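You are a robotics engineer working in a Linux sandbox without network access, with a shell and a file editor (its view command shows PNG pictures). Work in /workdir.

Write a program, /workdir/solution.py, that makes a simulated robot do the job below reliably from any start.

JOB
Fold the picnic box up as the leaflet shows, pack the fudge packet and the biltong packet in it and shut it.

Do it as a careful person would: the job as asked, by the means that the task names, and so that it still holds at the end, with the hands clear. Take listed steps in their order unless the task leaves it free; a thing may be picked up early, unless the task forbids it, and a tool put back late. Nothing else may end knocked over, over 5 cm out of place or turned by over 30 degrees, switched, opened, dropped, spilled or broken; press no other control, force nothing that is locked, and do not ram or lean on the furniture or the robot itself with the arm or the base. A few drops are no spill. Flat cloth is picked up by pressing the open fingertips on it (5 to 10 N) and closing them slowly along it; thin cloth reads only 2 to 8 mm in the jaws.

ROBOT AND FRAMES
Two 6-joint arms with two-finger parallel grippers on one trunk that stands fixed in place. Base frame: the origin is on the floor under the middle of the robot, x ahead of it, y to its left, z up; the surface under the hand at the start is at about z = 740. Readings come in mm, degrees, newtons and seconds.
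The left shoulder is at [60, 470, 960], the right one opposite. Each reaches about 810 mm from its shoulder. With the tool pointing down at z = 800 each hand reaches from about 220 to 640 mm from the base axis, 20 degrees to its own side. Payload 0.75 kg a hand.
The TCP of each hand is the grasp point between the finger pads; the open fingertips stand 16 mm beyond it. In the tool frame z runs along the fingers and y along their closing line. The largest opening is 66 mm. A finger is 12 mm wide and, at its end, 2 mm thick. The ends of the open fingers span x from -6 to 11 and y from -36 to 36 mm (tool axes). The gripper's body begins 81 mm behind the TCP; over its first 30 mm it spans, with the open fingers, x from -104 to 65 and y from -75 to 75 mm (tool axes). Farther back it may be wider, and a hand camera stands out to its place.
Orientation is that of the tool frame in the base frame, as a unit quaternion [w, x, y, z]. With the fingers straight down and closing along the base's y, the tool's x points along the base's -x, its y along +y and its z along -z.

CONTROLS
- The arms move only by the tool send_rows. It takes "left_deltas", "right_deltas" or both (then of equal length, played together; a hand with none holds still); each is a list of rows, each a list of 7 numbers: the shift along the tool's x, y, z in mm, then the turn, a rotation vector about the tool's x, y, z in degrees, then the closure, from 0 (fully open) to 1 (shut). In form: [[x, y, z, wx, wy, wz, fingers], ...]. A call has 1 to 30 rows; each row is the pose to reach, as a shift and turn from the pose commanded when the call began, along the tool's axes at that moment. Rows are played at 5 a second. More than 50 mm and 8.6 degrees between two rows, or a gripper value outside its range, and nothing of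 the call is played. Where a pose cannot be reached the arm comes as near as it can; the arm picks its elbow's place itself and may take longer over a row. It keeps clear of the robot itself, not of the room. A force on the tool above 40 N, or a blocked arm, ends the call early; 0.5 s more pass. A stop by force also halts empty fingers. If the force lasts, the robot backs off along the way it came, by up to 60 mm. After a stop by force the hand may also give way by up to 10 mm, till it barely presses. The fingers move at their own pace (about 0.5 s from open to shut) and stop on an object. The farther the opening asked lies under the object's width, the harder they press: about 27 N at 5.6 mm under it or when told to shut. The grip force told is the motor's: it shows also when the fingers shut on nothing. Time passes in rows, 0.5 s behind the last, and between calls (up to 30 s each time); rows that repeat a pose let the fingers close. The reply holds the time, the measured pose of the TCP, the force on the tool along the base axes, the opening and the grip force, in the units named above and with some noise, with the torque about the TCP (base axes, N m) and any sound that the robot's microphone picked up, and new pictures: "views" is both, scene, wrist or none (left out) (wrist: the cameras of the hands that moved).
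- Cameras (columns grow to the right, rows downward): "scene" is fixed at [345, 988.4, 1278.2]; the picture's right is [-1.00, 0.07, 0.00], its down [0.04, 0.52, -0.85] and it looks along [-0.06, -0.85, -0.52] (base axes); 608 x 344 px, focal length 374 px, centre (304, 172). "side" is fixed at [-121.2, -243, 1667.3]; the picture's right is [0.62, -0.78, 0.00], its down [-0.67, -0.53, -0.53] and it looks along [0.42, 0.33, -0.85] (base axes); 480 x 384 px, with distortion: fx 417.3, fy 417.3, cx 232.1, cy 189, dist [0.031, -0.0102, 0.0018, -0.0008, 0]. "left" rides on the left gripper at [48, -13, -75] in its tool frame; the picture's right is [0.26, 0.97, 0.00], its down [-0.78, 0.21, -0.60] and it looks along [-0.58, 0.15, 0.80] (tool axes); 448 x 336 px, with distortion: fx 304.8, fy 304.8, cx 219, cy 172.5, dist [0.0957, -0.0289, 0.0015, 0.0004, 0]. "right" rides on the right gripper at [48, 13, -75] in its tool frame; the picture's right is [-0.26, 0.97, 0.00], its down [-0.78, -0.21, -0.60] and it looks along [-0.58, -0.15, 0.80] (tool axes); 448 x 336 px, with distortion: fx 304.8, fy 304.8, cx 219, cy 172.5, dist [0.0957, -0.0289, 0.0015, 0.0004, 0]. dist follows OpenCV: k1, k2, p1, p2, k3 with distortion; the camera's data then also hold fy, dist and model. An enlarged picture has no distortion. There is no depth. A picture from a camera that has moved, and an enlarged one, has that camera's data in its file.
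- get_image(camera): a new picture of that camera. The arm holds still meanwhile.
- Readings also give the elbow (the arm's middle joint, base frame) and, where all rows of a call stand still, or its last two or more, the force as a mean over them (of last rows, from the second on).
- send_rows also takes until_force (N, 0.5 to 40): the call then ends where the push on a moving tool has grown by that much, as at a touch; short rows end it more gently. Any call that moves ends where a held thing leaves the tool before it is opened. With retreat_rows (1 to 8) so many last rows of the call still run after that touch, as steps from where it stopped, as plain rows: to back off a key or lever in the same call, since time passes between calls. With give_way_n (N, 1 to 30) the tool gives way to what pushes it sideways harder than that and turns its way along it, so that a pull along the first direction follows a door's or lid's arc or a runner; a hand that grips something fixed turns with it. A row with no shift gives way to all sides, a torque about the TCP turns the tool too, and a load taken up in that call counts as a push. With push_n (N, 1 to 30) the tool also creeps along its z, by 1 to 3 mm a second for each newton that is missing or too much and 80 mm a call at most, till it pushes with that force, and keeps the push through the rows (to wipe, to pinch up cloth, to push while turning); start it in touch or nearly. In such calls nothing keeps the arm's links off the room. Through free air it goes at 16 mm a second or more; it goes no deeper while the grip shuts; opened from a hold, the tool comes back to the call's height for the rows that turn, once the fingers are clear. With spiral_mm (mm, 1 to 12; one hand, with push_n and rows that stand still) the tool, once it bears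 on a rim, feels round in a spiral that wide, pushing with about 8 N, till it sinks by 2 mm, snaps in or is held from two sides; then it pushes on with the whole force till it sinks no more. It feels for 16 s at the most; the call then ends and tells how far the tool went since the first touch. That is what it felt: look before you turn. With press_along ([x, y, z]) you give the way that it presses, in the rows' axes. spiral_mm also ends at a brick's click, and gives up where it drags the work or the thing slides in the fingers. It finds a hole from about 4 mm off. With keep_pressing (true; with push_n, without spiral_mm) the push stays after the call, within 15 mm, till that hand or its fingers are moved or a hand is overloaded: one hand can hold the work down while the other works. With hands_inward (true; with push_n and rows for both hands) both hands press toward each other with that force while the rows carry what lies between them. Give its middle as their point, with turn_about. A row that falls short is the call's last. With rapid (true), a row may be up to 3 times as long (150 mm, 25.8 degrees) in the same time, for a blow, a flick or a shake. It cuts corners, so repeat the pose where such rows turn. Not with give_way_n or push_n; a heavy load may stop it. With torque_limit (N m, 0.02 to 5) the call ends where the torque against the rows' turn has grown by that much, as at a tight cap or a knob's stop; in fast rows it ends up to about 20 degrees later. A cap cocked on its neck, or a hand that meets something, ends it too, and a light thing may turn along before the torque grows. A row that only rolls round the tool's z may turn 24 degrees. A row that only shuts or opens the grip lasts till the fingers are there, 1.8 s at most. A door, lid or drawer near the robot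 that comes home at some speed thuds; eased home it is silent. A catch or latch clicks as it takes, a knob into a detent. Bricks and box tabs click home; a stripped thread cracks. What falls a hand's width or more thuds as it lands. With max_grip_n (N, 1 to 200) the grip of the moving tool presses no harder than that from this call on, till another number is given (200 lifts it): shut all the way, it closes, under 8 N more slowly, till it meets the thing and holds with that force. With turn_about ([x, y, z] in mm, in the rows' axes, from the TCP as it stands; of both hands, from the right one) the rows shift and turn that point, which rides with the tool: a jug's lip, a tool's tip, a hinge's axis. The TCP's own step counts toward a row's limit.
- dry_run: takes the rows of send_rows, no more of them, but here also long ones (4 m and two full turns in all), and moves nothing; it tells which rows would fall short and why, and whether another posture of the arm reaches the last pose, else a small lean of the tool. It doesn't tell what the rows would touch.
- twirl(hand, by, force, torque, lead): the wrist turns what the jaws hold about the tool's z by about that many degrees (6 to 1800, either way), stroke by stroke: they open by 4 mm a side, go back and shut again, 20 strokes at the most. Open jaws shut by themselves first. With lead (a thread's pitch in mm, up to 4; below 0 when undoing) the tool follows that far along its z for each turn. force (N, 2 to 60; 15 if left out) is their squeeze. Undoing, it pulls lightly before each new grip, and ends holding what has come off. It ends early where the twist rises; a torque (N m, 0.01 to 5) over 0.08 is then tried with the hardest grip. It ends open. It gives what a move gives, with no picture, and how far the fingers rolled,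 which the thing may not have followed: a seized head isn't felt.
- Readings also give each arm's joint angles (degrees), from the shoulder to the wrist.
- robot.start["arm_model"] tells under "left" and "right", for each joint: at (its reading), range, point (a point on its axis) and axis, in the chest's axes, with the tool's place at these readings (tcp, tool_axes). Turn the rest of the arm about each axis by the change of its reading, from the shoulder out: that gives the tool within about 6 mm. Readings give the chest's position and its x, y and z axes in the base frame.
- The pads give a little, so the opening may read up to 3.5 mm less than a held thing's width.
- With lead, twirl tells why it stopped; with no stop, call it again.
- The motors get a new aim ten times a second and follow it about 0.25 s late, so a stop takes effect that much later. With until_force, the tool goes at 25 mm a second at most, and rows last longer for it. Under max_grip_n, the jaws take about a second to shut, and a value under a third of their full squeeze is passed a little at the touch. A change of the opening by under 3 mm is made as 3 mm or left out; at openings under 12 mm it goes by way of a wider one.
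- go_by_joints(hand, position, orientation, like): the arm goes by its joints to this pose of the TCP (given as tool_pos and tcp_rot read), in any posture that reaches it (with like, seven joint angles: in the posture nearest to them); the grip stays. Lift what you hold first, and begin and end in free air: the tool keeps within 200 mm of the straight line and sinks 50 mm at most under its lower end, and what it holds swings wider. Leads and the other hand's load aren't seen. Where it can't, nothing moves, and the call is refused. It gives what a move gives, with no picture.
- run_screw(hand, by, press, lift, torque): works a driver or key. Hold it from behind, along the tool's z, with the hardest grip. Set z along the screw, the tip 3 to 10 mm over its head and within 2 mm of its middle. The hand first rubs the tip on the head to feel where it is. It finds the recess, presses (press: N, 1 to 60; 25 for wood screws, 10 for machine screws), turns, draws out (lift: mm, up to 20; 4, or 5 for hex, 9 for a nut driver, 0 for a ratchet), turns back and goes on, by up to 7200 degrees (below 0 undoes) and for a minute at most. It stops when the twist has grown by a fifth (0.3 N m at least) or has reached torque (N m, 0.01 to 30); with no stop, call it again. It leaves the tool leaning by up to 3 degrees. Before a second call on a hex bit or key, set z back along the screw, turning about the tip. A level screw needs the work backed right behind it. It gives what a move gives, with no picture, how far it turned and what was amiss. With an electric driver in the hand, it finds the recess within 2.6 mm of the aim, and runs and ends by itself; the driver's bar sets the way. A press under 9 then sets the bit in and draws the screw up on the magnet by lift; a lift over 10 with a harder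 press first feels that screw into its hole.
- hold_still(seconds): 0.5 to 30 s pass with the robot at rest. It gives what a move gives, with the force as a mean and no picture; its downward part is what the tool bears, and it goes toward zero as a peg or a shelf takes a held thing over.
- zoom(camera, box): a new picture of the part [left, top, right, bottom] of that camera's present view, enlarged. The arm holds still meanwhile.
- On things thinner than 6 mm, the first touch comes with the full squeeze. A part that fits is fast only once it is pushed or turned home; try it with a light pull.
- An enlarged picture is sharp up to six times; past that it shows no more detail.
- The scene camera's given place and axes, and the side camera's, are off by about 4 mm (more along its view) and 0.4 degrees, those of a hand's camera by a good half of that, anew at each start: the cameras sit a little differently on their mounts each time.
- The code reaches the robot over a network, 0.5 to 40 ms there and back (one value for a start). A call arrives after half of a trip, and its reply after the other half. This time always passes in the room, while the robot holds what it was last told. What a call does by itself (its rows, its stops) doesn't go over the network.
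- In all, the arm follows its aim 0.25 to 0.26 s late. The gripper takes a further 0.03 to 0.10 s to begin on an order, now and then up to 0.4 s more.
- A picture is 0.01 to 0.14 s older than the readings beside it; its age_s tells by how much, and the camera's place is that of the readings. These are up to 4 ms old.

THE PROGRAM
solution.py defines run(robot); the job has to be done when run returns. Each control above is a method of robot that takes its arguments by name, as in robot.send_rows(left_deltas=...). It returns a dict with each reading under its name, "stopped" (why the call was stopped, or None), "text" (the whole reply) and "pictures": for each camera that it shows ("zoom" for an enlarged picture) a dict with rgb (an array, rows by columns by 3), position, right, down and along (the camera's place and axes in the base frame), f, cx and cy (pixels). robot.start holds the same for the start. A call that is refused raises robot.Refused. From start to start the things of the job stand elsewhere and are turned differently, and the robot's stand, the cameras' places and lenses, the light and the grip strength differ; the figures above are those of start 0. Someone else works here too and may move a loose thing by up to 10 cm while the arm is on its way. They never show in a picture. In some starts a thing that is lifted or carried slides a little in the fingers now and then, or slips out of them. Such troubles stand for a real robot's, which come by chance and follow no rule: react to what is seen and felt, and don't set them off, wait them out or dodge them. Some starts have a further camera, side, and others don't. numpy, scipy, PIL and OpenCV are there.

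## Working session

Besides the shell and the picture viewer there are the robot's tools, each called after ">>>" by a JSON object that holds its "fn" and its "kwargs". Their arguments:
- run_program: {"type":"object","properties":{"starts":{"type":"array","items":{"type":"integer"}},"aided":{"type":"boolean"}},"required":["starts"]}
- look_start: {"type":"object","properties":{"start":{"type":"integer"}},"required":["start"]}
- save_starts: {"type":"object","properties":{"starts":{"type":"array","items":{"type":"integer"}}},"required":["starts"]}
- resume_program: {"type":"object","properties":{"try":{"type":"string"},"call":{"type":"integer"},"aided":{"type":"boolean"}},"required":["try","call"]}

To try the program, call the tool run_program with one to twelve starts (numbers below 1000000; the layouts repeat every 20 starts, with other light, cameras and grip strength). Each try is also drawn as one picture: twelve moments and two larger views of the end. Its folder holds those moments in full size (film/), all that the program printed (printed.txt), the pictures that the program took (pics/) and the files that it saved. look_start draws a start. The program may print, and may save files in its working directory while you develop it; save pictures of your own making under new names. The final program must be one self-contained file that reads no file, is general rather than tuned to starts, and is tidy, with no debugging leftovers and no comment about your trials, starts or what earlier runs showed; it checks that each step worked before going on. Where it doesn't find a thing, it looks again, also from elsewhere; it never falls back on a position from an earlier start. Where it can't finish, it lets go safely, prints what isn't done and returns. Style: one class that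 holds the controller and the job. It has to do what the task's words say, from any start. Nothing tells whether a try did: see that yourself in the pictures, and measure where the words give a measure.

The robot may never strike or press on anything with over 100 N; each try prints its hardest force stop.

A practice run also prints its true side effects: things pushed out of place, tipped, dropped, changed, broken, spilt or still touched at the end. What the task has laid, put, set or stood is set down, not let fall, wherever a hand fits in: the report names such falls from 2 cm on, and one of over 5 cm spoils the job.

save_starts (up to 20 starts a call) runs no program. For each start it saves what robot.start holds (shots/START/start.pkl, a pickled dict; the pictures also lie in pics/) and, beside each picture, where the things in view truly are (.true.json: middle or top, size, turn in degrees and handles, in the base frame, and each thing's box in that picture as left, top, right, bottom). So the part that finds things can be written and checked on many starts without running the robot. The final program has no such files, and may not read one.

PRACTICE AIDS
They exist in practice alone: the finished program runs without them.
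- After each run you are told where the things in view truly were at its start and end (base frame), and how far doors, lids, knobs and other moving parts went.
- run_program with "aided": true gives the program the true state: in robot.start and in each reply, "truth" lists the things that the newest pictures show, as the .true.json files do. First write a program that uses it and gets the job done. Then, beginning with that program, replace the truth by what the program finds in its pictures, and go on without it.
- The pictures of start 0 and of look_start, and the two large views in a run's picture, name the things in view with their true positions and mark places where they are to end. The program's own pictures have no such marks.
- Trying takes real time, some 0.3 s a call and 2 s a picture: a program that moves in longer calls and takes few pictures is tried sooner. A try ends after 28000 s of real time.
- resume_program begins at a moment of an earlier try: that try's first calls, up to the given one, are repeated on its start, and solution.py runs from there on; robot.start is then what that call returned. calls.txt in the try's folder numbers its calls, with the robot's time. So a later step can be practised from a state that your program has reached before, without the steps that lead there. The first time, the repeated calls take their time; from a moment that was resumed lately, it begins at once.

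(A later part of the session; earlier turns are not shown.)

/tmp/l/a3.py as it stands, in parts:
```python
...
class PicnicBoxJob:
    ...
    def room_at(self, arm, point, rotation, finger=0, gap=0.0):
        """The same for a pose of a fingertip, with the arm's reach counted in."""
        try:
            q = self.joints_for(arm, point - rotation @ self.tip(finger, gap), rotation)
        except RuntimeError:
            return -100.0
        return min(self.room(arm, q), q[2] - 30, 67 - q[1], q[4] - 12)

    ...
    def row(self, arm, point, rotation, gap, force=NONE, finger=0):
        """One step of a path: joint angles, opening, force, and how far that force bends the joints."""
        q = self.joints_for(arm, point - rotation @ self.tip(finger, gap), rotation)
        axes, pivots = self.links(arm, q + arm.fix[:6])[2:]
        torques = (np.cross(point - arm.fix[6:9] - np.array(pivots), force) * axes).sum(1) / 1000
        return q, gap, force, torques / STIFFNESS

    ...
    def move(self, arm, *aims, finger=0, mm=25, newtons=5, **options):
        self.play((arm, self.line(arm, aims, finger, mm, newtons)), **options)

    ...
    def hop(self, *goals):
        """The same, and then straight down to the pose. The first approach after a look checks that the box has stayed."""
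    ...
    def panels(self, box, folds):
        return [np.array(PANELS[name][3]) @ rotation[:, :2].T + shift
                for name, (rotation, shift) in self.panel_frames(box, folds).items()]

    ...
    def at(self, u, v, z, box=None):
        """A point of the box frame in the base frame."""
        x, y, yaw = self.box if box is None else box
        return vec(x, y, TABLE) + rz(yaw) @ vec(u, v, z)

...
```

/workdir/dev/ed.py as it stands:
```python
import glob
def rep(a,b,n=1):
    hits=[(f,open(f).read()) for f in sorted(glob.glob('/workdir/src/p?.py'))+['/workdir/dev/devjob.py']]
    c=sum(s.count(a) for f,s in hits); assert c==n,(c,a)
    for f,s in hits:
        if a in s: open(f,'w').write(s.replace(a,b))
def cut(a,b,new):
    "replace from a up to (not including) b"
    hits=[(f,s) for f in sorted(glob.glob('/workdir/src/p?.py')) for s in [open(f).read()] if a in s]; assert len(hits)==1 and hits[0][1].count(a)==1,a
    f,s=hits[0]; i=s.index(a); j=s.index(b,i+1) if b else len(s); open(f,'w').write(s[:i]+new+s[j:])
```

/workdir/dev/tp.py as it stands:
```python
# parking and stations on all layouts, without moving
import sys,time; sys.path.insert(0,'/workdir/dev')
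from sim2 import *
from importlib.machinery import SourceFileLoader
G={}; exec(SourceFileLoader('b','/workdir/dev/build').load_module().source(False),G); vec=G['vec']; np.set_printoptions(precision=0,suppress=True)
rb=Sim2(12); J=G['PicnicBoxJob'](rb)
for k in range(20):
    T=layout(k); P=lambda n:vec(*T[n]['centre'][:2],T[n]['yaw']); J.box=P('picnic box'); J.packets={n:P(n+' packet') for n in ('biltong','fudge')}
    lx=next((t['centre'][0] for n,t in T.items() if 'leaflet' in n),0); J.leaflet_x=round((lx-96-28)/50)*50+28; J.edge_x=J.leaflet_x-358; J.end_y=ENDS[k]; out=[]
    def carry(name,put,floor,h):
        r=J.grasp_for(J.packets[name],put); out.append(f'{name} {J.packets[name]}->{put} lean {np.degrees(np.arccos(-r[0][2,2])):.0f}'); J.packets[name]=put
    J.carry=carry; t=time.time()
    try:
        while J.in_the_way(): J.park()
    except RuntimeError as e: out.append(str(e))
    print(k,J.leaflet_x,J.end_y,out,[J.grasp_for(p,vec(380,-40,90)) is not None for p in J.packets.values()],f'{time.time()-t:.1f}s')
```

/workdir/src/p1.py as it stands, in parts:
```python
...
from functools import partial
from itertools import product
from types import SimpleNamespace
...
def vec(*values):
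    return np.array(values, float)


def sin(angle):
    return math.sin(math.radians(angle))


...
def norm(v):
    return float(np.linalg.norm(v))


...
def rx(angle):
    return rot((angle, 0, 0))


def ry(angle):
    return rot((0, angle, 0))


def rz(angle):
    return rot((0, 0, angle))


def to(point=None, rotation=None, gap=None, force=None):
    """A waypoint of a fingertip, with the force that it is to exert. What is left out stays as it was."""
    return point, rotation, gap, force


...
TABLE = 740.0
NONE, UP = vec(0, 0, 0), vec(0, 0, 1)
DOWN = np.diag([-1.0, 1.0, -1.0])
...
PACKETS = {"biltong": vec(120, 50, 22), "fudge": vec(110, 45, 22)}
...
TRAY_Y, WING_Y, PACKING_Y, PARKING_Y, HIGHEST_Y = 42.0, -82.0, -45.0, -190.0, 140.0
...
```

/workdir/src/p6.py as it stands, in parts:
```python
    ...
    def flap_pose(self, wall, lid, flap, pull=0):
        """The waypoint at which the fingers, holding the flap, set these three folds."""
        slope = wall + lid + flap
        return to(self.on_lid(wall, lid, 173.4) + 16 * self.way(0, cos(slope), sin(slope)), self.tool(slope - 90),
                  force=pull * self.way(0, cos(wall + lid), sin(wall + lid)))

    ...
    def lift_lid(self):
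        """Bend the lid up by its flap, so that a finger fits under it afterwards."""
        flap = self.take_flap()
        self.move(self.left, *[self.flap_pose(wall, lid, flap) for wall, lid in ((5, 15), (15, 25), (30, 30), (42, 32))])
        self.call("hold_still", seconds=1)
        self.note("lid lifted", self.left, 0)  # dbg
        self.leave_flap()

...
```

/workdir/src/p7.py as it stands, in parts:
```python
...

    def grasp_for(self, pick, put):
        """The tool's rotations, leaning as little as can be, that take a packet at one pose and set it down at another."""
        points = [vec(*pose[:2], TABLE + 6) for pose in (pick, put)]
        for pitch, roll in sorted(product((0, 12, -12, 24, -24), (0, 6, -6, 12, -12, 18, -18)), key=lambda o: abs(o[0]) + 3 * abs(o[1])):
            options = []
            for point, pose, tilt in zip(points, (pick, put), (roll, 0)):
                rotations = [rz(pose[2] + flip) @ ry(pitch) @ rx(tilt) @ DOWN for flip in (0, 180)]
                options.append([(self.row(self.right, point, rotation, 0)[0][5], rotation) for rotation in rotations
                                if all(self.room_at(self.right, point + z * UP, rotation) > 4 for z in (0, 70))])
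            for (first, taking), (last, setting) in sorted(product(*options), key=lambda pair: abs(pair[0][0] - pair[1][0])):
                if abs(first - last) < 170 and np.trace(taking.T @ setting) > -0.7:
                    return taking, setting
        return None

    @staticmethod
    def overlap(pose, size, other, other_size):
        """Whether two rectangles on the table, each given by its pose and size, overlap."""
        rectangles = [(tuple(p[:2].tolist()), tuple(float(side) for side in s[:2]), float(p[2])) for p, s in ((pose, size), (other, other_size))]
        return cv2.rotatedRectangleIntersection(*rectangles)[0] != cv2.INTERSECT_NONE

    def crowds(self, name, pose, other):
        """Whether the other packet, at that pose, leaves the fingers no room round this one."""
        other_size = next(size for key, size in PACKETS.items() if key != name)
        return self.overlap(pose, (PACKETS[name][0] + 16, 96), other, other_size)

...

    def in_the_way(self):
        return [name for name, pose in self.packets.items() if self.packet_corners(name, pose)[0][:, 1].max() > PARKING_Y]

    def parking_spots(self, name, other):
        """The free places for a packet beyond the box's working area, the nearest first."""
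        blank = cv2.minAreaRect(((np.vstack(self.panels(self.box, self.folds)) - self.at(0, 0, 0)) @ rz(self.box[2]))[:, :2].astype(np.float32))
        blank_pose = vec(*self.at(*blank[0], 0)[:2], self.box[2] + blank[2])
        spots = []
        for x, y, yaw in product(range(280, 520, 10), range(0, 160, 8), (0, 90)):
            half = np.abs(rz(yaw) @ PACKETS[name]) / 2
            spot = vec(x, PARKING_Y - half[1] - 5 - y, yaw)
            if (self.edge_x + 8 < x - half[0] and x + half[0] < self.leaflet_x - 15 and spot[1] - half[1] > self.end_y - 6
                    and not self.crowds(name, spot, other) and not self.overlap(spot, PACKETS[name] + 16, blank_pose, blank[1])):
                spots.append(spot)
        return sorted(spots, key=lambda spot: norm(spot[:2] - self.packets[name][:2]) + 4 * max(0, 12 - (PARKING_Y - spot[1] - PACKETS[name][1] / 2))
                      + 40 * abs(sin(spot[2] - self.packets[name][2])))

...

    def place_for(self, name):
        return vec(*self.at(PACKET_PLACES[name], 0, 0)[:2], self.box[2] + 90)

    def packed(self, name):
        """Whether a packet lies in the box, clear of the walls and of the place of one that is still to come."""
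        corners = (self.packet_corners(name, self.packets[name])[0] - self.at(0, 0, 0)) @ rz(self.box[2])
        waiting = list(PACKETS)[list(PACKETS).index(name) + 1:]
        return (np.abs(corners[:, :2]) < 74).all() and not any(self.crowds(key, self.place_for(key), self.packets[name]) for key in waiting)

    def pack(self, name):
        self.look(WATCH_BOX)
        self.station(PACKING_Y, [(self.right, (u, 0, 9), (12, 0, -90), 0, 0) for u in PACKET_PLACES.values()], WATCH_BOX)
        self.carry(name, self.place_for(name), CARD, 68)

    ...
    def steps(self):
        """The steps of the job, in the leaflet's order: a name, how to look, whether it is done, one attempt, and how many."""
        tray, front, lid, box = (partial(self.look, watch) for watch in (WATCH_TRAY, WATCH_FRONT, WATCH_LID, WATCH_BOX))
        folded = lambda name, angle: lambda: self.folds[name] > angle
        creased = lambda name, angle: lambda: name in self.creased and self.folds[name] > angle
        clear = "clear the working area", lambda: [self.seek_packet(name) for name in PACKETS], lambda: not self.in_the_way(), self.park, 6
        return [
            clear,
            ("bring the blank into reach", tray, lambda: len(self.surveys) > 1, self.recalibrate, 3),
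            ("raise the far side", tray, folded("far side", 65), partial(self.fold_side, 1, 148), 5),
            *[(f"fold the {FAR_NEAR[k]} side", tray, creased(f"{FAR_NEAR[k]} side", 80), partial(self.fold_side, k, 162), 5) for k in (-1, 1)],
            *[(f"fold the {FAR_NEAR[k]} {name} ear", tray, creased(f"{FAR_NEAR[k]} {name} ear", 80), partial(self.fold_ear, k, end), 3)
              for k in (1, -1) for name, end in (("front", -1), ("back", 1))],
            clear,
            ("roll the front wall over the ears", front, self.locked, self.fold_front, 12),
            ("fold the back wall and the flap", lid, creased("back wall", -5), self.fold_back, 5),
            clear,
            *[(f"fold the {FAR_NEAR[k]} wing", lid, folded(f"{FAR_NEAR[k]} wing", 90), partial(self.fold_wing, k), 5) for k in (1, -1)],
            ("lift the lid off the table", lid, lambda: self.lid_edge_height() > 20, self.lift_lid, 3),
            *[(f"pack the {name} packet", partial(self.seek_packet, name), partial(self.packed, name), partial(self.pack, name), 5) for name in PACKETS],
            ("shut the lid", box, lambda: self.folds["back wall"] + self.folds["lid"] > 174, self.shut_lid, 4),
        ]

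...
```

```bash
cd /workdir; cat > /tmp/e.py <<'EOF'
import sys; sys.path.insert(0,'/workdir/dev')
from ed import *
rep('''self.flap_pose(wall, lid, flap) for wall, lid in ((5, 15), (15, 25), (30, 30), (42, 32))])''','''self.flap_pose(wall, lid, min(flap, 116 - wall - lid)) for wall, lid in ((5, 15), (15, 25), (30, 26), (42, 24))])''')
rep('''    def crowds(self, name, pose, other):
        """Whether the other packet, at that pose, leaves the fingers no room round this one."""''','''    def crowds(self, name, pose, other, span=96):
        """Whether the other packet, at that pose, leaves fingers of this span no room round this one."""''')
rep('''(PACKETS[name][0] + 16, 96), other''','''(PACKETS[name][0] + 16, span), other''')
rep('''self.crowds(key, self.place_for(key), self.packets[name]) for''','''self.crowds(key, self.place_for(key), self.packets[name], 62) for''')
EOF
python3 /tmp/e.py; grep -v "missing\|engaged\|released\|fit\|moved" /tmp/l/b.txt | cut -c1-240 | tail -22; python3 dev/tp.py 2>&1 | cut -c1-250; cat dev/lay.py | head -30; grep -n "ENDS" dev/sim2.py | head -3
```

```text
[19] t=39 set down R + [102.7 -445.2 5.7] - [52.9 -450.2 5.8] err [-0.3 -0.6 0.7] F [-2.1 -1.0 11.4] gap 50.0 gf 5.5 |  [0.0 0.0 0.0]
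[22] t=45 packet biltong [349.3 -254.1 90.0] 6953.5 ERR [-0.2 1.3 -0.0] z 751.0 tilt 0
[23] t=46 packet fudge [228.0 -143.3 84.0] 6059.5 ERR [0.3 0.4 -0.2] z 751.0 tilt 0
[23] t=46 TROUBLE there is no room to put a packet aside |  [0.0 0.0 0.0]
[30] t=53 packet biltong [349.3 -253.6 90.0] 7203.6 ERR [-0.2 1.8 -0.0] z 751.0 tilt 0
[31] t=55 packet fudge [228.0 -143.3 84.0] 6060.3 ERR [0.3 0.4 -0.2] z 751.0 tilt 0
[31] t=55 TROUBLE there is no room to put a packet aside |  [0.0 0.0 0.0]
[38] t=62 packet biltong [349.3 -253.6 90.0] 7169.3 ERR [-0.2 1.8 -0.0] z 751.0 tilt 0
[39] t=63 packet fudge [228.0 -143.3 84.0] 6061.2 ERR [0.3 0.4 -0.2] z 751.0 tilt 0
[39] t=63 TROUBLE there is no room to put a packet aside |  [0.0 0.0 0.0]
[46] t=71 packet biltong [349.3 -253.6 90.0] 7176.9 ERR [-0.2 1.8 -0.0] z 751.0 tilt 0
[47] t=72 packet fudge [228.0 -143.3 84.0] 6058.7 ERR [0.3 0.4 -0.2] z 751.0 tilt 0
[47] t=72 TROUBLE there is no room to put a packet aside |  [0.0 0.0 0.0]
[54] t=79 packet biltong [349.3 -253.6 90.0] 7175.5 ERR [-0.2 1.8 -0.0] z 751.0 tilt 0
[55] t=81 packet fudge [228.0 -143.3 84.0] 6067.0 ERR [0.3 0.4 -0.2] z 751.0 tilt 0
[55] t=81 TROUBLE there is no room to put a packet aside |  [0.0 0.0 0.0]
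[62] t=88 packet biltong [349.3 -253.6 90.0] 7176.6 ERR [-0.2 1.8 -0.0] z 751.0 tilt 0
[63] t=89 packet fudge [228.0 -143.3 84.0] 6057.1 ERR [0.3 0.4 -0.2] z 751.0 tilt 0
[63] t=89 GAVE UP there is no room to put a packet aside |  [0.0 0.0 0.0]
END t=95 real=31  [77.7 -447.5 11.0] [-54.8 -348.7 11.0]
31s real, 95s sim, peak 23 {'biltong packet|right finger1': 5.9, 'biltong packet|right finger-1': 7.4}
near {}
0 478 -350 ['biltong [ 352. -195.   99.]->[ 350. -255.   90.] lean 0', 'fudge [ 229. -144.  -96.]->[ 430. -250.   90.] lean 12'] [True, True] 0.1s
1 478 -350 ['biltong [ 397. -139.  -61.]->[ 400. -228.    0.] lean 0', 'fudge [ 292. -224.  102.]->[ 290. -250.   90.] lean 0'] [True, True] 0.1s
2 578 -250 ['biltong [ 508.  -43. -108.]->[ 500. -228.    0.] lean 12', 'fudge [ 344.  -33. -106.]->[ 340. -226.    0.] lean 0'] [True, True] 0.1s
3 528 -300 ['biltong [ 428. -137. -129.]->[ 430. -228.    0.] lean 0', 'fudge [ 314. -134.  -92.]->[ 310. -250.   90.] lean 0'] [True, True] 0.1s
4 -72 -350 ['there is no room to put a packet aside'] [False, False] 0.1s
5 528 -250 ['biltong [418. -70. 179.]->[ 420. -228.    0.] lean 0', 'fudge [ 255.  -66. -107.]->[ 280. -226.    0.] lean 6'] [True, True] 0.1s
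6 578 -350 ['biltong [ 429. -187.   46.]->[ 430. -228.    0.] lean 0', 'fudge [ 315. -164.  -99.]->[ 310. -250.   90.] lean 0'] [True, True] 0.1s
7 528 -300 ['biltong [ 422. -116.  -23.]->[ 420. -228.    0.] lean 0', 'fudge [ 271. -107.  130.]->[ 280. -226.    0.] lean 0'] [True, True] 0.1s
8 478 -450 [] [True, True] 0.0s
9 528 -350 ['biltong [ 416. -178. -120.]->[ 420. -228.    0.] lean 0', 'fudge [ 318. -131.  -92.]->[ 310. -250.   90.] lean 0'] [True, True] 0.1s
10 -72 -350 ['there is no room to put a packet aside'] [False, False] 0.1s
11 528 -300 ['biltong [ 377. -180.   68.]->[ 370. -228.    0.] lean 0', 'fudge [ 262.  -77. -112.]->[ 480. -250.   90.] lean 6'] [True, True] 0.1s
12 578 -350 ['fudge [ 304. -193.  -94.]->[ 300. -250.   90.] lean 0'] [True, True] 0.1s
13 -72 -450 [] [False, False] 0.1s
14 528 -450 [] [True, True] 0.0s
15 528 -450 ['fudge [ 317. -226. -157.]->[ 320. -226.    0.] lean 0'] [True, True] 0.1s
16 -72 -350 ['there is no room to put a packet aside'] [False, False] 0.1s
17 628 -400 ['fudge [ 361. -174.   73.]->[ 360. -250.   90.] lean 0'] [True, True] 0.1s
18 528 -350 ['biltong [ 460. -203.   93.]->[ 460. -255.   90.] lean 0', 'fudge [ 327. -161.  175.]->[ 330. -226.    0.] lean 0'] [True, True] 0.1s
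19 -72 -300 ['there is no room to put a packet aside'] [False, False] 0.1s
import sys; sys.path.insert(0,'dev')
from sim import layout
import numpy as np,cv2,pickle
for f in ('lib','kin','vis'): exec(open(f'dev/{f}.py').read())
tiles=[]
for k in range(20):
    T=layout(k); st=pickle.load(open(f'shots/{k}/start.pkl','rb')); P=st['pictures']
    # top view from the fixed cameras
    xs,ys=np.meshgrid(np.arange(720,80,-2.5),np.arange(720,-480,-2.5),indexing='ij'); G=np.stack([xs,ys,740+0*xs],-1)
    cam=P['scene']; R,t=camRt(cam); uv=project(cam,(G-t)@R).astype('f'); img=cv2.remap(cam['rgb'],uv[...,0],uv[...,1],cv2.INTER_LINEAR)
    px=lambda p:(int((720-p[1])/2.5),int((720-p[0])/2.5))
    s=''
    for n,sz in (('fudge packet',(110,45)),('biltong packet',(120,50))):
        if n in T:
            t=T[n]; C=[A(*t['centre'])+Rz(t['yaw'])@A(a*sz[0]/2,b*sz[1]/2,0) for a,b in ((1,1),(1,-1),(-1,-1),(-1,1))]
            cv2.polylines(img,[np.array([px(c) for c in C])],True,(0,0,255),1); s+=f" {n[:4]} {t['centre'][:2]} {t['yaw']}"
    cv2.line(img,px((720,-140)),px((80,-140)),(255,255,255),1); cv2.putText(img,str(k),(3,14),0,.5,(255,255,0),1)
    print(k,T['picnic box']['centre'][:2],T['picnic box']['yaw'],s,[n for n in P],[(n,t['centre'][:2]) for n,t in T.items() if 'picnic' not in n and 'packet' not in n], st['left_tool_pos'],st['right_tool_pos'])
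    tiles.append(img[:,:,::-1])
cv2.imwrite('dev/m.png',np.vstack([np.hstack(tiles[i:i+4]) for i in range(0,20,4)]))
8:FOOT={0:478,1:478,8:478,2:628,17:628}; ENDS=dict(zip(range(20),(-350,-350,-250,-300,-350,-250,-350,-300,-450,-350,-350,-300,-350,-450,-450,-450,-350,-400,-350,-300)))
13:        super().__init__(start,err=err,seed=seed,**k); s.foot=s.lx-96; s.end=ENDS[start%20]; s.ready=True; s.start=s.reply(); s.pics(s.start,H)
```

```bash
cd /workdir; cat > /tmp/e.py <<'EOF'
import sys; sys.path.insert(0,'/workdir/dev')
from ed import *
cut('''    def parking_spots(self, name, other):''','''    def place_for(self, name):''','''    def parking_spots(self, name, other, slack=0):
        """The free places for a packet beyond the box's working area that the hand can serve, the nearest first."""
        blank = cv2.minAreaRect(((np.vstack(self.panels(self.box, self.folds)) - self.at(0, 0, 0)) @ rz(self.box[2]))[:, :2].astype(np.float32))
        blank_pose, pose, spots = vec(*self.at(*blank[0], 0)[:2], self.box[2] + blank[2]), self.packets[name], []
        for x, y, yaw in product(range(240, 520, 10), range(0, 160, 8), (0, 90)):
            half = np.abs(rz(yaw) @ PACKETS[name]) / 2
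            spot = vec(x, PARKING_Y - half[1] - 5 - y, yaw)
            if (self.edge_x + 8 < x - half[0] and x + half[0] < self.leaflet_x - 15 - slack and spot[1] - half[1] > self.end_y - 6
                    and not self.crowds(name, spot, other, 96 + 2 * slack) and not self.overlap(spot, PACKETS[name] + 16, blank_pose, blank[1])):
                spots.append(spot)
        spots.sort(key=lambda spot: norm(spot[:2] - pose[:2]) + 40 * abs(sin(spot[2] - pose[2])) + 2 * max(0, 290 - spot[0]))
        return (spot for spot in spots[:80] if self.grasp_for(pose, spot, 4 + slack / 2) and self.grasp_for(spot, vec(390, PACKING_Y, 90), 9))

    def park(self):
        """Move a packet out of the box's working area, or make room for one, so that the other can still follow."""
        blocking = self.in_the_way()
        for slack, name in [*product((10, 0), blocking), *product((10,), set(PACKETS) - set(blocking))]:
            other = next(key for key in PACKETS if key != name)
            for spot in islice(self.parking_spots(name, self.packets[other]), 20):
                if other not in blocking or next(self.parking_spots(other, spot, slack), None) is not None:
                    return self.carry(name, spot, 0, 30)
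        raise RuntimeError("there is no room to put a packet aside")

''')
rep('from itertools import product','from itertools import islice, product')
rep('def grasp_for(self, pick, put):','def grasp_for(self, pick, put, spare=2):')
rep('rotation) > 4 for z in (0, 70))])','rotation) > spare for z in (0, 70))])')
EOF
python3 /tmp/e.py; sed -i 's/lx=next((t\[.centre.\]\[0\] for n,t in T.items() if .leaflet. in n),0)/lx=next((t["centre"][0] for n,t in T.items() if "leaflet" in n),624)/' dev/tp.py; python3 dev/tp.py 2>&1 | cut -c1-250
```

```text
0 478 -350 ['biltong [ 352. -195.   99.]->[ 350. -220.    0.] lean 0', 'fudge [ 229. -144.  -96.]->[ 290. -298.    0.] lean 12'] [True, True] 0.3s
1 478 -350 ['biltong [ 397. -139.  -61.]->[ 400. -220.    0.] lean 0', 'fudge [ 292. -224.  102.]->[ 290. -250.   90.] lean 0'] [True, True] 0.1s
2 578 -250 ['biltong [ 508.  -43. -108.]->[ 500. -220.    0.] lean 12', 'fudge [ 344.  -33. -106.]->[ 340. -218.    0.] lean 0'] [True, True] 0.1s
3 528 -300 ['biltong [ 428. -137. -129.]->[ 430. -220.    0.] lean 0', 'fudge [ 314. -134.  -92.]->[ 310. -250.   90.] lean 0'] [True, True] 0.1s
4 528 -350 ['biltong [ 425. -211.   67.]->[ 420. -220.    0.] lean 0', 'fudge [ 306. -151.  -95.]->[ 310. -250.   90.] lean 0'] [True, True] 0.2s
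5 528 -250 ['biltong [418. -70. 179.]->[ 420. -220.    0.] lean 0', 'fudge [ 255.  -66. -107.]->[ 290. -218.    0.] lean 6'] [True, True] 0.1s
6 578 -350 ['biltong [ 429. -187.   46.]->[ 430. -220.    0.] lean 0', 'fudge [ 315. -164.  -99.]->[ 310. -250.   90.] lean 0'] [True, True] 0.1s
7 528 -300 ['biltong [ 422. -116.  -23.]->[ 420. -220.    0.] lean 0', 'fudge [ 271. -107.  130.]->[ 290. -218.    0.] lean 0'] [True, True] 0.1s
8 478 -450 [] [True, True] 0.0s
9 528 -350 ['biltong [ 416. -178. -120.]->[ 420. -220.    0.] lean 0', 'fudge [ 318. -131.  -92.]->[ 310. -250.   90.] lean 0'] [True, True] 0.2s
10 528 -350 ['fudge [ 364. -205. -103.]->[ 360. -218.    0.] lean 0'] [True, True] 0.1s
11 528 -300 ['biltong [ 377. -180.   68.]->[ 380. -220.    0.] lean 0', 'fudge [ 262.  -77. -112.]->[ 270. -250.   90.] lean 12'] [True, True] 0.2s
12 578 -350 ['fudge [ 304. -193.  -94.]->[ 300. -250.   90.] lean 0'] [True, True] 0.1s
13 528 -450 [] [True, True] 0.0s
14 528 -450 [] [True, True] 0.0s
15 528 -450 ['fudge [ 317. -226. -157.]->[ 320. -226.    0.] lean 0'] [True, True] 0.0s
16 528 -350 ['biltong [ 443. -144.  -18.]->[ 280. -220.    0.] lean 0'] [True, True] 0.0s
17 628 -400 ['fudge [ 361. -174.   73.]->[ 360. -218.    0.] lean 0'] [True, True] 0.0s
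18 528 -350 ['biltong [ 460. -203.   93.]->[ 460. -255.   90.] lean 0', 'fudge [ 327. -161.  175.]->[ 330. -218.    0.] lean 0'] [True, True] 0.1s
19 528 -300 ['biltong [ 483. -143.  -59.]->[ 280. -276.    0.] lean 12', 'fudge [ 371. -221.  112.]->[ 390. -250.   90.] lean 0'] [True, True] 0.1s
```

```bash
cd /workdir; python3 - <<'EOF'
import sys; sys.path.insert(0,'/workdir/dev')
from ed import *
rep('PARKING_Y - half[1] - 5 - y','PARKING_Y - half[1] - 9 - y')
EOF
python3 dev/tp.py 2>&1 | cut -c1-250 | grep -c "no room"; (dev/l2 a4 '' resume a3 15 >/dev/null 2>&1 &) ; (dev/l2 b '0' STOP_AT=3 >/dev/null 2>&1 &); sleep 120; grep -v "missing\|engaged\|released\|fit\|moved" /tmp/l/a4.txt | cut -c1-240 | sed 's/fs:.*iw:[0-9]* //' | tail -50; grep -v "missing\|engaged\|released\|fit\|moved" /tmp/l/b.txt | cut -c1-200 | tail -30
```

```text
0
[421] t=814 set down R + [6.6 -10.5 9.2] - [56.6 -10.4 9.1] err [-1.0 -0.3 1.4] F [-2.6 -3.9 8.1] gap 50.0 gf 5.5 | bw:18 l:13 fwg:95 nwg:87 fl:64 [-0.6 10.1 0.1]
[425] t=824 packet biltong [387.2 -35.8 89.7] 7307.1 ERR [-0.1 4.0 -0.8] z 753.8 tilt 0
[425] t=824 real=22 STEP pack the fudge packet | bw:18 l:13 fwg:95 nwg:87 fl:64 [-2.6 12.8 1.1]
[426] t=826 packet fudge [299.8 -251.9 90.0] 6013.2 ERR [0.4 -0.3 0.7] z 751.0 tilt 0
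[427] look ok [354.8 -27.9 1.3] err [-0.1 -0.7 0.0] nbe:-3 ffe:-6 nfe:-6 iw:9 nwg:16 | true bw:18 l:13 fwg:95 nwg:87 fl:64
[430] t=836 packet fudge [299.8 -250.7 90.0] 5009.7 ERR [0.4 0.9 0.7] z 751.0 tilt 0
[433] t=841 gripped R + [-85.9 -222.7 5.8] - [-40.9 -225.0 5.8] err [-0.2 -0.1 -0.2] F [-0.6 -1.7 9.9] gap 45.0 gf 5.5 | bw:18 l:13 fwg:95 nwg:87 fl:64 [-2.6 3.7 1.4]
[435] t=846 carried R + [-54.6 -4.2 73.6] - [-9.6 -5.1 73.6] err [-0.2 0.1 -0.4] F [-9.5 -15.7 2.5] gap 45.0 gf 5.5 | bw:18 l:13 fwg:95 nwg:87 fl:64 [-2.3 5.3 1.1]
[436] t=848 set down R + [-55.5 -5.9 8.7] - [-10.5 -6.7 8.6] err [-0.9 -0.9 0.9] F [-1.7 -3.7 8.3] gap 45.0 gf 5.5 | bw:18 l:13 fwg:95 nwg:87 fl:64 [-2.2 5.9 0.9]
[440] t=858 packet fudge [320.0 -27.1 91.3] 5546.0 ERR [-0.1 1.9 -0.5] z 753.7 tilt 0
[440] t=858 real=27 STEP shut the lid | bw:18 l:13 fwg:95 nwg:87 fl:64 [-3.2 8.2 1.6]
[441] look ok [351.3 -20.1 3.0] err [-0.1 -0.6 -0.1] nbe:-3 ffe:-6 nfe:-6 iw:9 nwg:15 | true bw:18 l:13 fwg:95 nwg:87 fl:64
[448] t=875 lid up L + [5.9 87.6 102.6] - [5.9 87.6 102.6] err [1.4 -0.9 2.7] F [-7.4 8.2 10.7] gap 0 gf 0 | bw:64 l:54 fwg:95 nwg:87 fl:64 [-2.4 3.0 1.4]
[449] t=879 ajar L + [4.3 105.9 58.8] - [6.5 68.9 108.5] err [23.6 -0.9 32.0] F [2.2 4.7 16.7] gap 62.0 gf 4.5 | bw:69 l:58 fwg:98 nwg:87 fl:64 [15.8 -17.3 -1.8]
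[452] t=885 on lid R + [-5.5 34.6 125.6] - [-5.4 -24.1 135.1] err [2.3 -2.3 1.2] F [11.1 13.9 -0.4] gap 59.5 gf 0 | bw:32 l:74 fwg:95 nwg:87 fl:115 [11.1 -68.4 -0.3]
[454] t=888 flap bent R + [-2.4 46.2 111.3] - [-3.0 12.2 85.1] err [0.1 -0.1 -0.1] F [-1.6 -0.6 8.2] gap 43.0 gf 0.0 | bw:41 l:63 fwg:95 nwg:87 fl:70 [7.1 -73.3 1.0]
[455] t=890 flap in R + [-2.6 35.3 76.4] - [-3.3 0.8 61.0] err [0.2 0.0 -0.0] F [-9.9 -9.7 5.6] gap 37.8 gf 0 | bw:41 l:62 fwg:95 nwg:87 fl:70 [7.2 -73.4 1.0]
[458] t=893 lid pressed R + [-6.3 32.9 52.1] - [-6.4 -31.1 52.7] err [-1.5 -2.0 -3.7] F [-6.1 -8.1 5.8] gap 64.0 gf 0.0 | bw:41 l:58 fwg:95 nwg:87 fl:70 [8.7 -74.8 0.1]
[461] look FAILED [351.3 -20.1 3.0] err [-7.2 73.3 -1.0]  | true bw:26 l:32 fwg:95 nwg:87 fl:70
[462] look BAD [352.6 -40.2 3.9] err [-5.8 53.0 -0.2] bw:26 l:32 fwg:95 nwg:87 fl:70
[462] t=902 station [358.5 -93.2 4.0] 28.4 [359.0 -45.0 0.0] 25.2 | bw:26 l:32 fwg:95 nwg:87 fl:70 [0.0 0.0 0.0]
[470] look ok [356.0 -43.9 1.0] err [-1.6 -0.4 0.0] bw:25 l:32 fwg:95 nwg:87 fl:70
[477] t=935 lid up L + [9.0 79.8 116.2] - [9.0 79.8 116.2] err [9.8 -1.5 20.2] F [-8.4 13.7 20.2] gap 0 gf 0 | bw:56 l:65 fwg:97 nwg:88 fl:70 [1.9 -3.3 0.7]
[478] t=938 ajar L + [10.1 110.3 57.8] - [11.8 73.2 105.5] err [27.5 4.6 29.6] F [-0.5 7.8 19.5] gap 60.5 gf 0 | bw:61 l:67 fwg:107 nwg:101 fl:70 [14.0 -16.1 -1.6]
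[481] t=945 on lid R + [-3.3 22.9 125.9] - [-3.2 -35.8 135.5] err [1.2 -2.0 1.4] F [9.8 12.6 -0.2] gap 59.4 gf 0 | bw:36 l:77 fwg:103 nwg:101 fl:121 [5.4 -56.7 -0.1]
[483] t=948 flap bent R + [3.2 35.9 111.4] - [2.0 1.9 85.1] err [0.1 -0.1 -0.1] F [-1.7 -0.5 8.5] gap 43.0 gf 0.0 | bw:42 l:71 fwg:95 nwg:87 fl:72 [-0.7 -63.5 2.1]
[484] t=950 flap in R + [4.7 28.7 77.4] - [3.7 -5.7 61.9] err [2.4 -1.0 1.0] F [-9.5 -10.0 6.8] gap 37.8 gf 0.0 | bw:40 l:69 fwg:95 nwg:87 fl:90 [-0.4 -68.3 1.3]
[487] t=953 lid pressed R + [4.3 28.6 55.7] - [4.3 -35.4 55.7] err [3.5 -2.6 -0.1] F [-4.8 -8.1 8.8] gap 64.0 gf 0 | bw:17 l:88 fwg:95 nwg:87 fl:128 [-0.1 -71.6 -0.8]
[490] look FAILED [356.0 -43.9 1.0] err [-0.0 71.0 0.9]  | true bw:26 l:44 fwg:95 nwg:87 fl:73
[491] look BAD [354.1 -85.4 0.4] err [-2.1 29.4 0.3] bw:26 l:44 fwg:95 nwg:87 fl:73
[491] t=962 station [356.2 -114.8 0.1] 29.4 [357.0 -45.0 0.0] 25.2 | bw:26 l:44 fwg:95 nwg:87 fl:73 [0.0 0.0 0.0]
[499] look ok [356.4 -44.7 0.4] err [-0.2 -0.6 -0.1] fbe:-4 nbe:-3 ffe:-5 nfe:-5 fw:3 iw:8 | true bw:26 l:44 fwg:95 nwg:87 fl:73
[506] t=995 lid up L + [4.8 68.6 107.9] - [4.8 68.6 107.9] err [6.5 -4.6 16.6] F [-5.2 7.0 15.8] gap 0 gf 0 | bw:52 l:79 fwg:116 nwg:111 fl:73 [1.6 -3.1 -0.1]
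[507] t=998 ajar L + [4.2 80.7 56.1] - [3.4 44.6 103.5] err [2.1 -10.5 27.9] F [-0.3 0.4 11.7] gap 59.6 gf 0 | bw:25 l:127 fwg:142 nwg:112 fl:73 [-0.9 -2.2 0.4]
[510] t=1004 on lid R + [0.1 -28.6 124.4] - [-0.3 -87.4 133.8] err [0.1 -0.1 -0.1] F [10.5 14.7 -1.9] gap 59.6 gf 0.0 | bw:24 l:127 fwg:140 nwg:113 fl:73 [-0.1 -3.3 0.3]
[512] t=1008 flap bent R + [-0.1 -22.9 111.4] - [-0.2 -57.0 85.1] err [0.1 -0.1 -0.1] F [-1.7 -0.6 8.6] gap 43.0 gf 0.0 | bw:26 l:127 fwg:140 nwg:111 fl:73 [0.2 -4.5 0.2]
[513] t=1010 flap in R + [1.6 -33.6 77.6] - [1.5 -68.1 62.1] err [1.7 -0.2 1.1] F [-8.7 -9.4 7.1] gap 37.8 gf 0 | bw:26 l:127 fwg:141 nwg:111 fl:85 [0.1 -5.0 0.0]
[516] t=1013 lid pressed R + [-0.9 -38.2 52.6] - [-1.0 -102.1 53.2] err [-0.5 -3.1 -3.2] F [-5.1 -7.5 6.6] gap 63.9 gf 0 | bw:24 l:127 fwg:140 nwg:112 fl:93 [0.5 -5.2 -0.0]
[519] look BAD [356.8 -49.4 0.4] err [0.1 -0.5 -0.1] fbe:-6 nbe:-15 ffe:-5 nfe:-5 iw:9 fl:15 | true bw:28 l:79 fwg:95 nwg:87 fl:73
[526] t=1036 lid up L + [-2.8 50.3 82.3] - [-2.8 50.3 82.3] err [0.9 -5.5 10.7] F [-2.6 2.9 5.0] gap 0 gf 0 | bw:35 l:115 fwg:131 nwg:103 fl:73 [2.5 -1.2 -1.2]
[527] t=1039 ajar L + [-4.9 70.9 61.3] - [-4.6 35.5 109.0] err [-1.3 -17.8 33.5] F [4.0 -7.5 11.1] gap 59.4 gf 0 | bw:26 l:127 fwg:141 nwg:103 fl:73 [2.1 -0.4 -1.3]
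[530] t=1045 on lid R + [-1.7 -31.3 124.3] - [-0.3 -90.1 133.8] err [0.1 -0.0 -0.1] F [9.9 14.7 -2.0] gap 59.6 gf 0.0 | bw:27 l:126 fwg:142 nwg:103 fl:73 [2.6 -0.6 -1.4]
[532] t=1049 flap bent R + [-2.4 -25.7 111.4] - [-1.6 -59.8 85.1] err [0.1 -0.1 -0.1] F [-1.7 -0.6 8.6] gap 43.0 gf 0.0 | bw:28 l:126 fwg:142 nwg:102 fl:73 [3.2 -1.7 -1.5]
[533] t=1051 flap in R + [-0.8 -36.4 77.6] - [0.0 -70.9 62.1] err [1.6 -0.1 1.1] F [-8.7 -9.8 6.9] gap 37.8 gf 0 | bw:28 l:126 fwg:142 nwg:102 fl:82 [3.4 -2.2 -1.6]
[536] t=1054 lid pressed R + [-3.3 -41.2 52.6] - [-1.7 -105.0 53.2] err [-0.4 -3.1 -3.2] F [-4.7 -7.3 6.6] gap 63.9 gf 0 | bw:26 l:126 fwg:141 nwg:103 fl:91 [3.9 -2.3 -1.6]
[539] look BAD [360.2 -51.3 -1.0] err [-0.5 -0.4 0.0] fbe:-6 ffe:-5 nfe:-5 iw:9 fl:15 | true bw:29 l:79 fwg:95 nwg:87 fl:73
[539] t=1062 GAVE UP it does not stay as it should | bw:29 l:79 fwg:95 nwg:87 fl:73 [0.5 0.4 -0.0]
END t=1068 real=99 bw:29 l:79 fwg:95 nwg:87 fl:73 [59.6 -22.8 13.8] [-62.4 -26.8 13.8]
99s real, 1068s sim, peak 41 {'biltong packet|right finger1': 6.0, 'biltong packet|right finger-1': 5.7, 'base|biltong packet': 7.7, 'fudge packet|right finger1': 5.9, 'fudge packet|right finger-1': 5.6, 'base|fudge packet': 9.0, 'fudge pac
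near {'right rail|lid flap': (0, 490), 'right wrist|lid flap': (12, 458)}
[8] t=23 calibrate [0.2 0.7 0.8 1.1 0.6 0.5 1.1 1.1 0.2 1.0] [317.3 197.7 -5.8]
calibrated True gauge [-2.1 0.9 0.2] L [0.3 0.0 0.3 0.2 -1.0 0.9 5.9 2.1 0.6 0.6 1.7 -0.1 0.3 -0.0 -0.0] R [-0.4 -0.8 0.5 -4.7 -0.6 -2.2 6.1 -2.1 1.8 0.8 -0.2 -0.2 -0.0 0.0 -0.0]
[8] t=23 packet biltong [351.0 -193.9 -80.0] 26087.4 ERR [0.1 0.3 0.8] z 751.0 tilt 0
[8] t=23 packet fudge [228.0 -143.0 84.0] 19103.0 ERR [0.3 0.7 -0.2] z 751.0 tilt 0
table 475.0 111.0 -348.0
[8] t=23 real=10 STEP clear the working area |  [0.0 0.0 0.0]
[9] t=26 packet biltong [350.5 -193.0 -80.2] 6882.4 ERR [-0.4 1.2 0.5] z 751.0 tilt 0
[10] t=28 packet fudge [228.0 -143.3 84.0] 6061.6 ERR [0.3 0.4 -0.2] z 751.0 tilt 0
```

```bash
cd /workdir; sleep 30; grep -v "missing\|engaged\|released\|fit\|moved" /tmp/l/b.txt | cut -c1-200 | tail -30; ps aux | grep l2 | head
```

```text
[8] t=23 calibrate [0.2 0.7 0.8 1.1 0.6 0.5 1.1 1.1 0.2 1.0] [317.3 197.7 -5.8]
calibrated True gauge [-2.1 0.9 0.2] L [0.3 0.0 0.3 0.2 -1.0 0.9 5.9 2.1 0.6 0.6 1.7 -0.1 0.3 -0.0 -0.0] R [-0.4 -0.8 0.5 -4.7 -0.6 -2.2 6.1 -2.1 1.8 0.8 -0.2 -0.2 -0.0 0.0 -0.0]
[8] t=23 packet biltong [351.0 -193.9 -80.0] 26087.4 ERR [0.1 0.3 0.8] z 751.0 tilt 0
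[8] t=23 packet fudge [228.0 -143.0 84.0] 19103.0 ERR [0.3 0.7 -0.2] z 751.0 tilt 0
table 475.0 111.0 -348.0
[8] t=23 real=10 STEP clear the working area |  [0.0 0.0 0.0]
[9] t=26 packet biltong [350.5 -193.0 -80.2] 6882.4 ERR [-0.4 1.2 0.5] z 751.0 tilt 0
[10] t=28 packet fudge [228.0 -143.3 84.0] 6061.6 ERR [0.3 0.4 -0.2] z 751.0 tilt 0
agent    11085  0.0  0.0   4320  2644 ?        S    01:28   0:00 grep l2
```

```bash
cd /workdir; pkill -f "dev/l2"; python3 - <<'EOF'
import sys; sys.path.insert(0,'/workdir/dev')
from ed import *
cut('''    def grasp_for(self, pick, put''','''    @staticmethod
    def overlap''','''    def grips(self, pose, pitch, roll, spare):
        """The tool's rotations, each with the last joint's angle, at which the hand has room to take a packet."""
        point = vec(*pose[:2], TABLE + 6)
        rotations = [rz(pose[2] + flip) @ ry(pitch) @ rx(roll) @ DOWN for flip in (0, 180)]
        return [(self.row(self.right, point, rotation, 0)[0][5], rotation) for rotation in rotations
                if all(self.room_at(self.right, point + z * UP, rotation) > spare for z in (0, 70))]

    def grasp_for(self, pick, put, spare=2):
        """The tool's rotations, leaning as little as can be, that take a packet at one pose and set it down at another."""
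        for pitch, roll in sorted(product((0, 12, -12, 24, -24), (0, 6, -6, 12, -12, 18, -18)), key=lambda o: abs(o[0]) + 3 * abs(o[1])):
            pairs = product(self.grips(pick, pitch, roll, 3), self.grips(put, pitch, 0, spare))
            for (first, taking), (last, setting) in sorted(pairs, key=lambda pair: abs(pair[0][0] - pair[1][0])):
                if abs(first - last) < 170 and np.trace(taking.T @ setting) > -0.7:
                    return taking, setting
        return None

''')
rep('''self.grasp_for(pose, spot, 4 + slack / 2) and self.grasp_for(spot, vec(390, PACKING_Y, 90), 9))''','''self.grasp_for(pose, spot, 9) and self.grasp_for(spot, vec(390, PACKING_Y, 90)))''')
EOF
python3 dev/tp.py 2>&1 | cut -c1-250 | head -3;  timeout 150 dev/l2 b '0' STOP_AT=2 >/dev/null 2>&1;  grep -v "missing\|engaged\|released\|fit\|moved" /tmp/l/b.txt | cut -c1-200 | tail -22
```

```text
0 478 -350 ['biltong [ 352. -195.   99.]->[ 350. -224.    0.] lean 0', 'fudge [ 229. -144.  -96.]->[ 290. -302.    0.] lean 12'] [True, True] 0.2s
1 478 -350 ['biltong [ 397. -139.  -61.]->[ 400. -224.    0.] lean 0', 'fudge [ 292. -224.  102.]->[ 290. -254.   90.] lean 0'] [True, True] 0.1s
2 578 -250 ['biltong [ 508.  -43. -108.]->[ 500. -224.    0.] lean 12', 'fudge [ 344.  -33. -106.]->[ 340. -222.    0.] lean 0'] [True, True] 0.1s
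[8] t=23 calibrate [0.2 0.7 0.8 1.1 0.6 0.5 1.1 1.1 0.2 1.0] [317.3 197.7 -5.8]
calibrated True gauge [-2.1 0.9 0.2] L [0.3 0.0 0.3 0.2 -1.0 0.9 5.9 2.1 0.6 0.6 1.7 -0.1 0.3 -0.0 -0.0] R [-0.4 -0.8 0.5 -4.7 -0.6 -2.2 6.1 -2.1 1.8 0.8 -0.2 -0.2 -0.0 0.0 -0.0]
[8] t=23 packet biltong [351.0 -193.9 -80.0] 26087.4 ERR [0.1 0.3 0.8] z 751.0 tilt 0
[8] t=23 packet fudge [228.0 -143.0 84.0] 19103.0 ERR [0.3 0.7 -0.2] z 751.0 tilt 0
table 475.0 111.0 -348.0
[8] t=23 real=8 STEP clear the working area |  [0.0 0.0 0.0]
[9] t=26 packet biltong [350.5 -193.0 -80.2] 6882.4 ERR [-0.4 1.2 0.5] z 751.0 tilt 0
[10] t=28 packet fudge [228.0 -143.3 84.0] 6061.6 ERR [0.3 0.4 -0.2] z 751.0 tilt 0
[10] t=28 TROUBLE there is no room to put a packet aside |  [0.0 0.0 0.0]
```

```bash
cd /workdir; python3 - <<'EOF'
import sys; sys.path.insert(0,'/workdir/dev')
from ed import *
rep('(0, 6, -6, 12, -12, 18, -18))','(0, 6, -6, 12, -12))')
rep('''    def in_the_way(self):''','''    def cornered(self, name):
        return not self.grasp_for(self.packets[name], vec(390, PACKING_Y, 90))

    def push_clear(self, name):
        """Push a packet that lies too near the shelf or the leaflets for a grasp toward the middle of the table."""
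        arm, pose = self.right, self.packets[name]
        axis = int(abs(sin(pose[2])) > 0.5)
        way = rz(pose[2])[:, axis] * np.sign(rz(pose[2])[0, axis] * (340 - pose[0]))
        start = vec(*pose[:2], TABLE + 8) - way * (PACKETS[name][axis] / 2 + 16)
        rotations = [ry(lean) @ rz(turn) @ DOWN for lean in (0, 12, -12, 24, -24, 36, -36) for turn in (0, 90, -90, 150, -150)]
        rotation = max(rotations, key=lambda turned: min(6, *(self.room_at(arm, start + shift, turned) for shift in (NONE, 80 * UP, 50 * way))))
        self.hop((arm, start, rotation, 0, 0))
        self.move(arm, to(start + 50 * way), to(start + 40 * way), mm=8)

    def in_the_way(self):''')
rep('''        blocking = self.in_the_way()
''','''        blocking = self.in_the_way()
        for name in filter(self.cornered, blocking):
            return self.push_clear(name)
''')
rep('''    def pack(self, name):
''','''    def pack(self, name):
        if self.cornered(name):
            return self.push_clear(name)
''')
rep('self.park, 6','self.park, 8')
EOF
timeout 250 dev/l2 b '0' STOP_AT=1 >/dev/null 2>&1;  grep -v "missing\|engaged\|released\|fit\|moved" /tmp/l/b.txt | cut -c1-200 | tail -22
```

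```text
table 475.0 111.0 -348.0
[8] t=23 real=7 STEP clear the working area |  [0.0 0.0 0.0]
[9] t=26 packet biltong [350.5 -193.0 -80.2] 6882.4 ERR [-0.4 1.2 0.5] z 751.0 tilt 0
[10] t=28 packet fudge [228.0 -143.3 84.0] 6061.6 ERR [0.3 0.4 -0.2] z 751.0 tilt 0
[18] t=42 packet biltong [350.5 -192.8 -80.2] 6848.9 ERR [-0.4 1.3 0.5] z 751.0 tilt 0
[19] t=43 packet fudge [263.0 -143.4 86.0] 5529.2 ERR [-0.1 0.3 0.1] z 751.0 tilt 0
[24] t=48 packet biltong [351.1 -195.2 -80.2] 6018.9 ERR [0.2 -1.0 0.5] z 751.0 tilt 0
[27] t=52 gripped R + [97.5 -381.0 5.4] - [49.3 -394.4 5.4] err [0.2 -0.2 -0.6] F [-1.5 -0.5 8.0] gap 50.0 gf 5.5 |  [0.0 0.0 0.0]
[29] t=56 carried R + [82.5 -390.2 35.8] - [87.6 -440.0 35.8] err [0.1 0.1 -0.2] F [8.1 9.7 -7.5] gap 50.0 gf 5.5 |  [0.0 0.0 0.0]
[30] t=57 set down R + [81.9 -390.9 5.2] - [87.1 -440.6 5.2] err [-0.5 -0.5 0.2] F [-2.1 -1.0 10.3] gap 50.0 gf 5.5 |  [0.0 0.0 0.0]
[33] t=64 packet biltong [357.8 -223.0 0.0] 7539.7 ERR [-0.5 1.5 -0.3] z 751.0 tilt 0
[34] t=65 packet fudge [263.0 -143.4 86.0] 5890.5 ERR [-0.1 0.3 0.1] z 751.0 tilt 0
[37] t=72 packet fudge [263.0 -143.9 86.0] 5025.6 ERR [-0.1 -0.1 0.1] z 751.0 tilt 0
[40] t=76 gripped R + [-43.1 -346.1 10.9] - [3.1 -344.6 6.1] err [-0.3 -0.1 -0.6] F [-0.3 -1.2 8.2] gap 46.5 gf 5.5 |  [0.0 0.0 0.0]
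[42] t=80 carried R + [20.6 -476.5 38.7] - [25.3 -522.7 38.7] err [-0.1 -0.2 -0.5] F [7.7 8.5 -10.5] gap 46.4 gf 5.5 |  [0.0 0.0 0.0]
[43] t=82 set down R + [20.0 -477.8 8.1] - [24.5 -523.1 8.2] err [-0.9 -1.0 0.0] F [-2.1 -0.8 14.0] gap 45.6 gf 5.5 |  [0.0 0.0 0.0]
[46] t=88 packet biltong [358.0 -223.0 0.0] 7512.5 ERR [-0.4 1.5 -0.3] z 751.0 tilt 0
[47] t=90 packet fudge [288.7 -300.6 0.0] 5953.4 ERR [0.2 1.8 -0.1] z 751.0 tilt 0
[47] t=90 real=16 STEP bring the blank into reach |  [0.0 0.0 0.0]
END t=90 real=16  [83.4 -416.0 11.0] [21.7 -500.4 11.0]
16s real, 90s sim, peak 41 {'fudge packet|right finger-1': 34.7, 'biltong packet|right finger1': 5.6, 'biltong packet|right finger-1': 5.8, 'fudge packet|right finger1': 7.9}
near {}
```

```bash
cd /workdir; dev/build dev
```

```text
1550 lines
```

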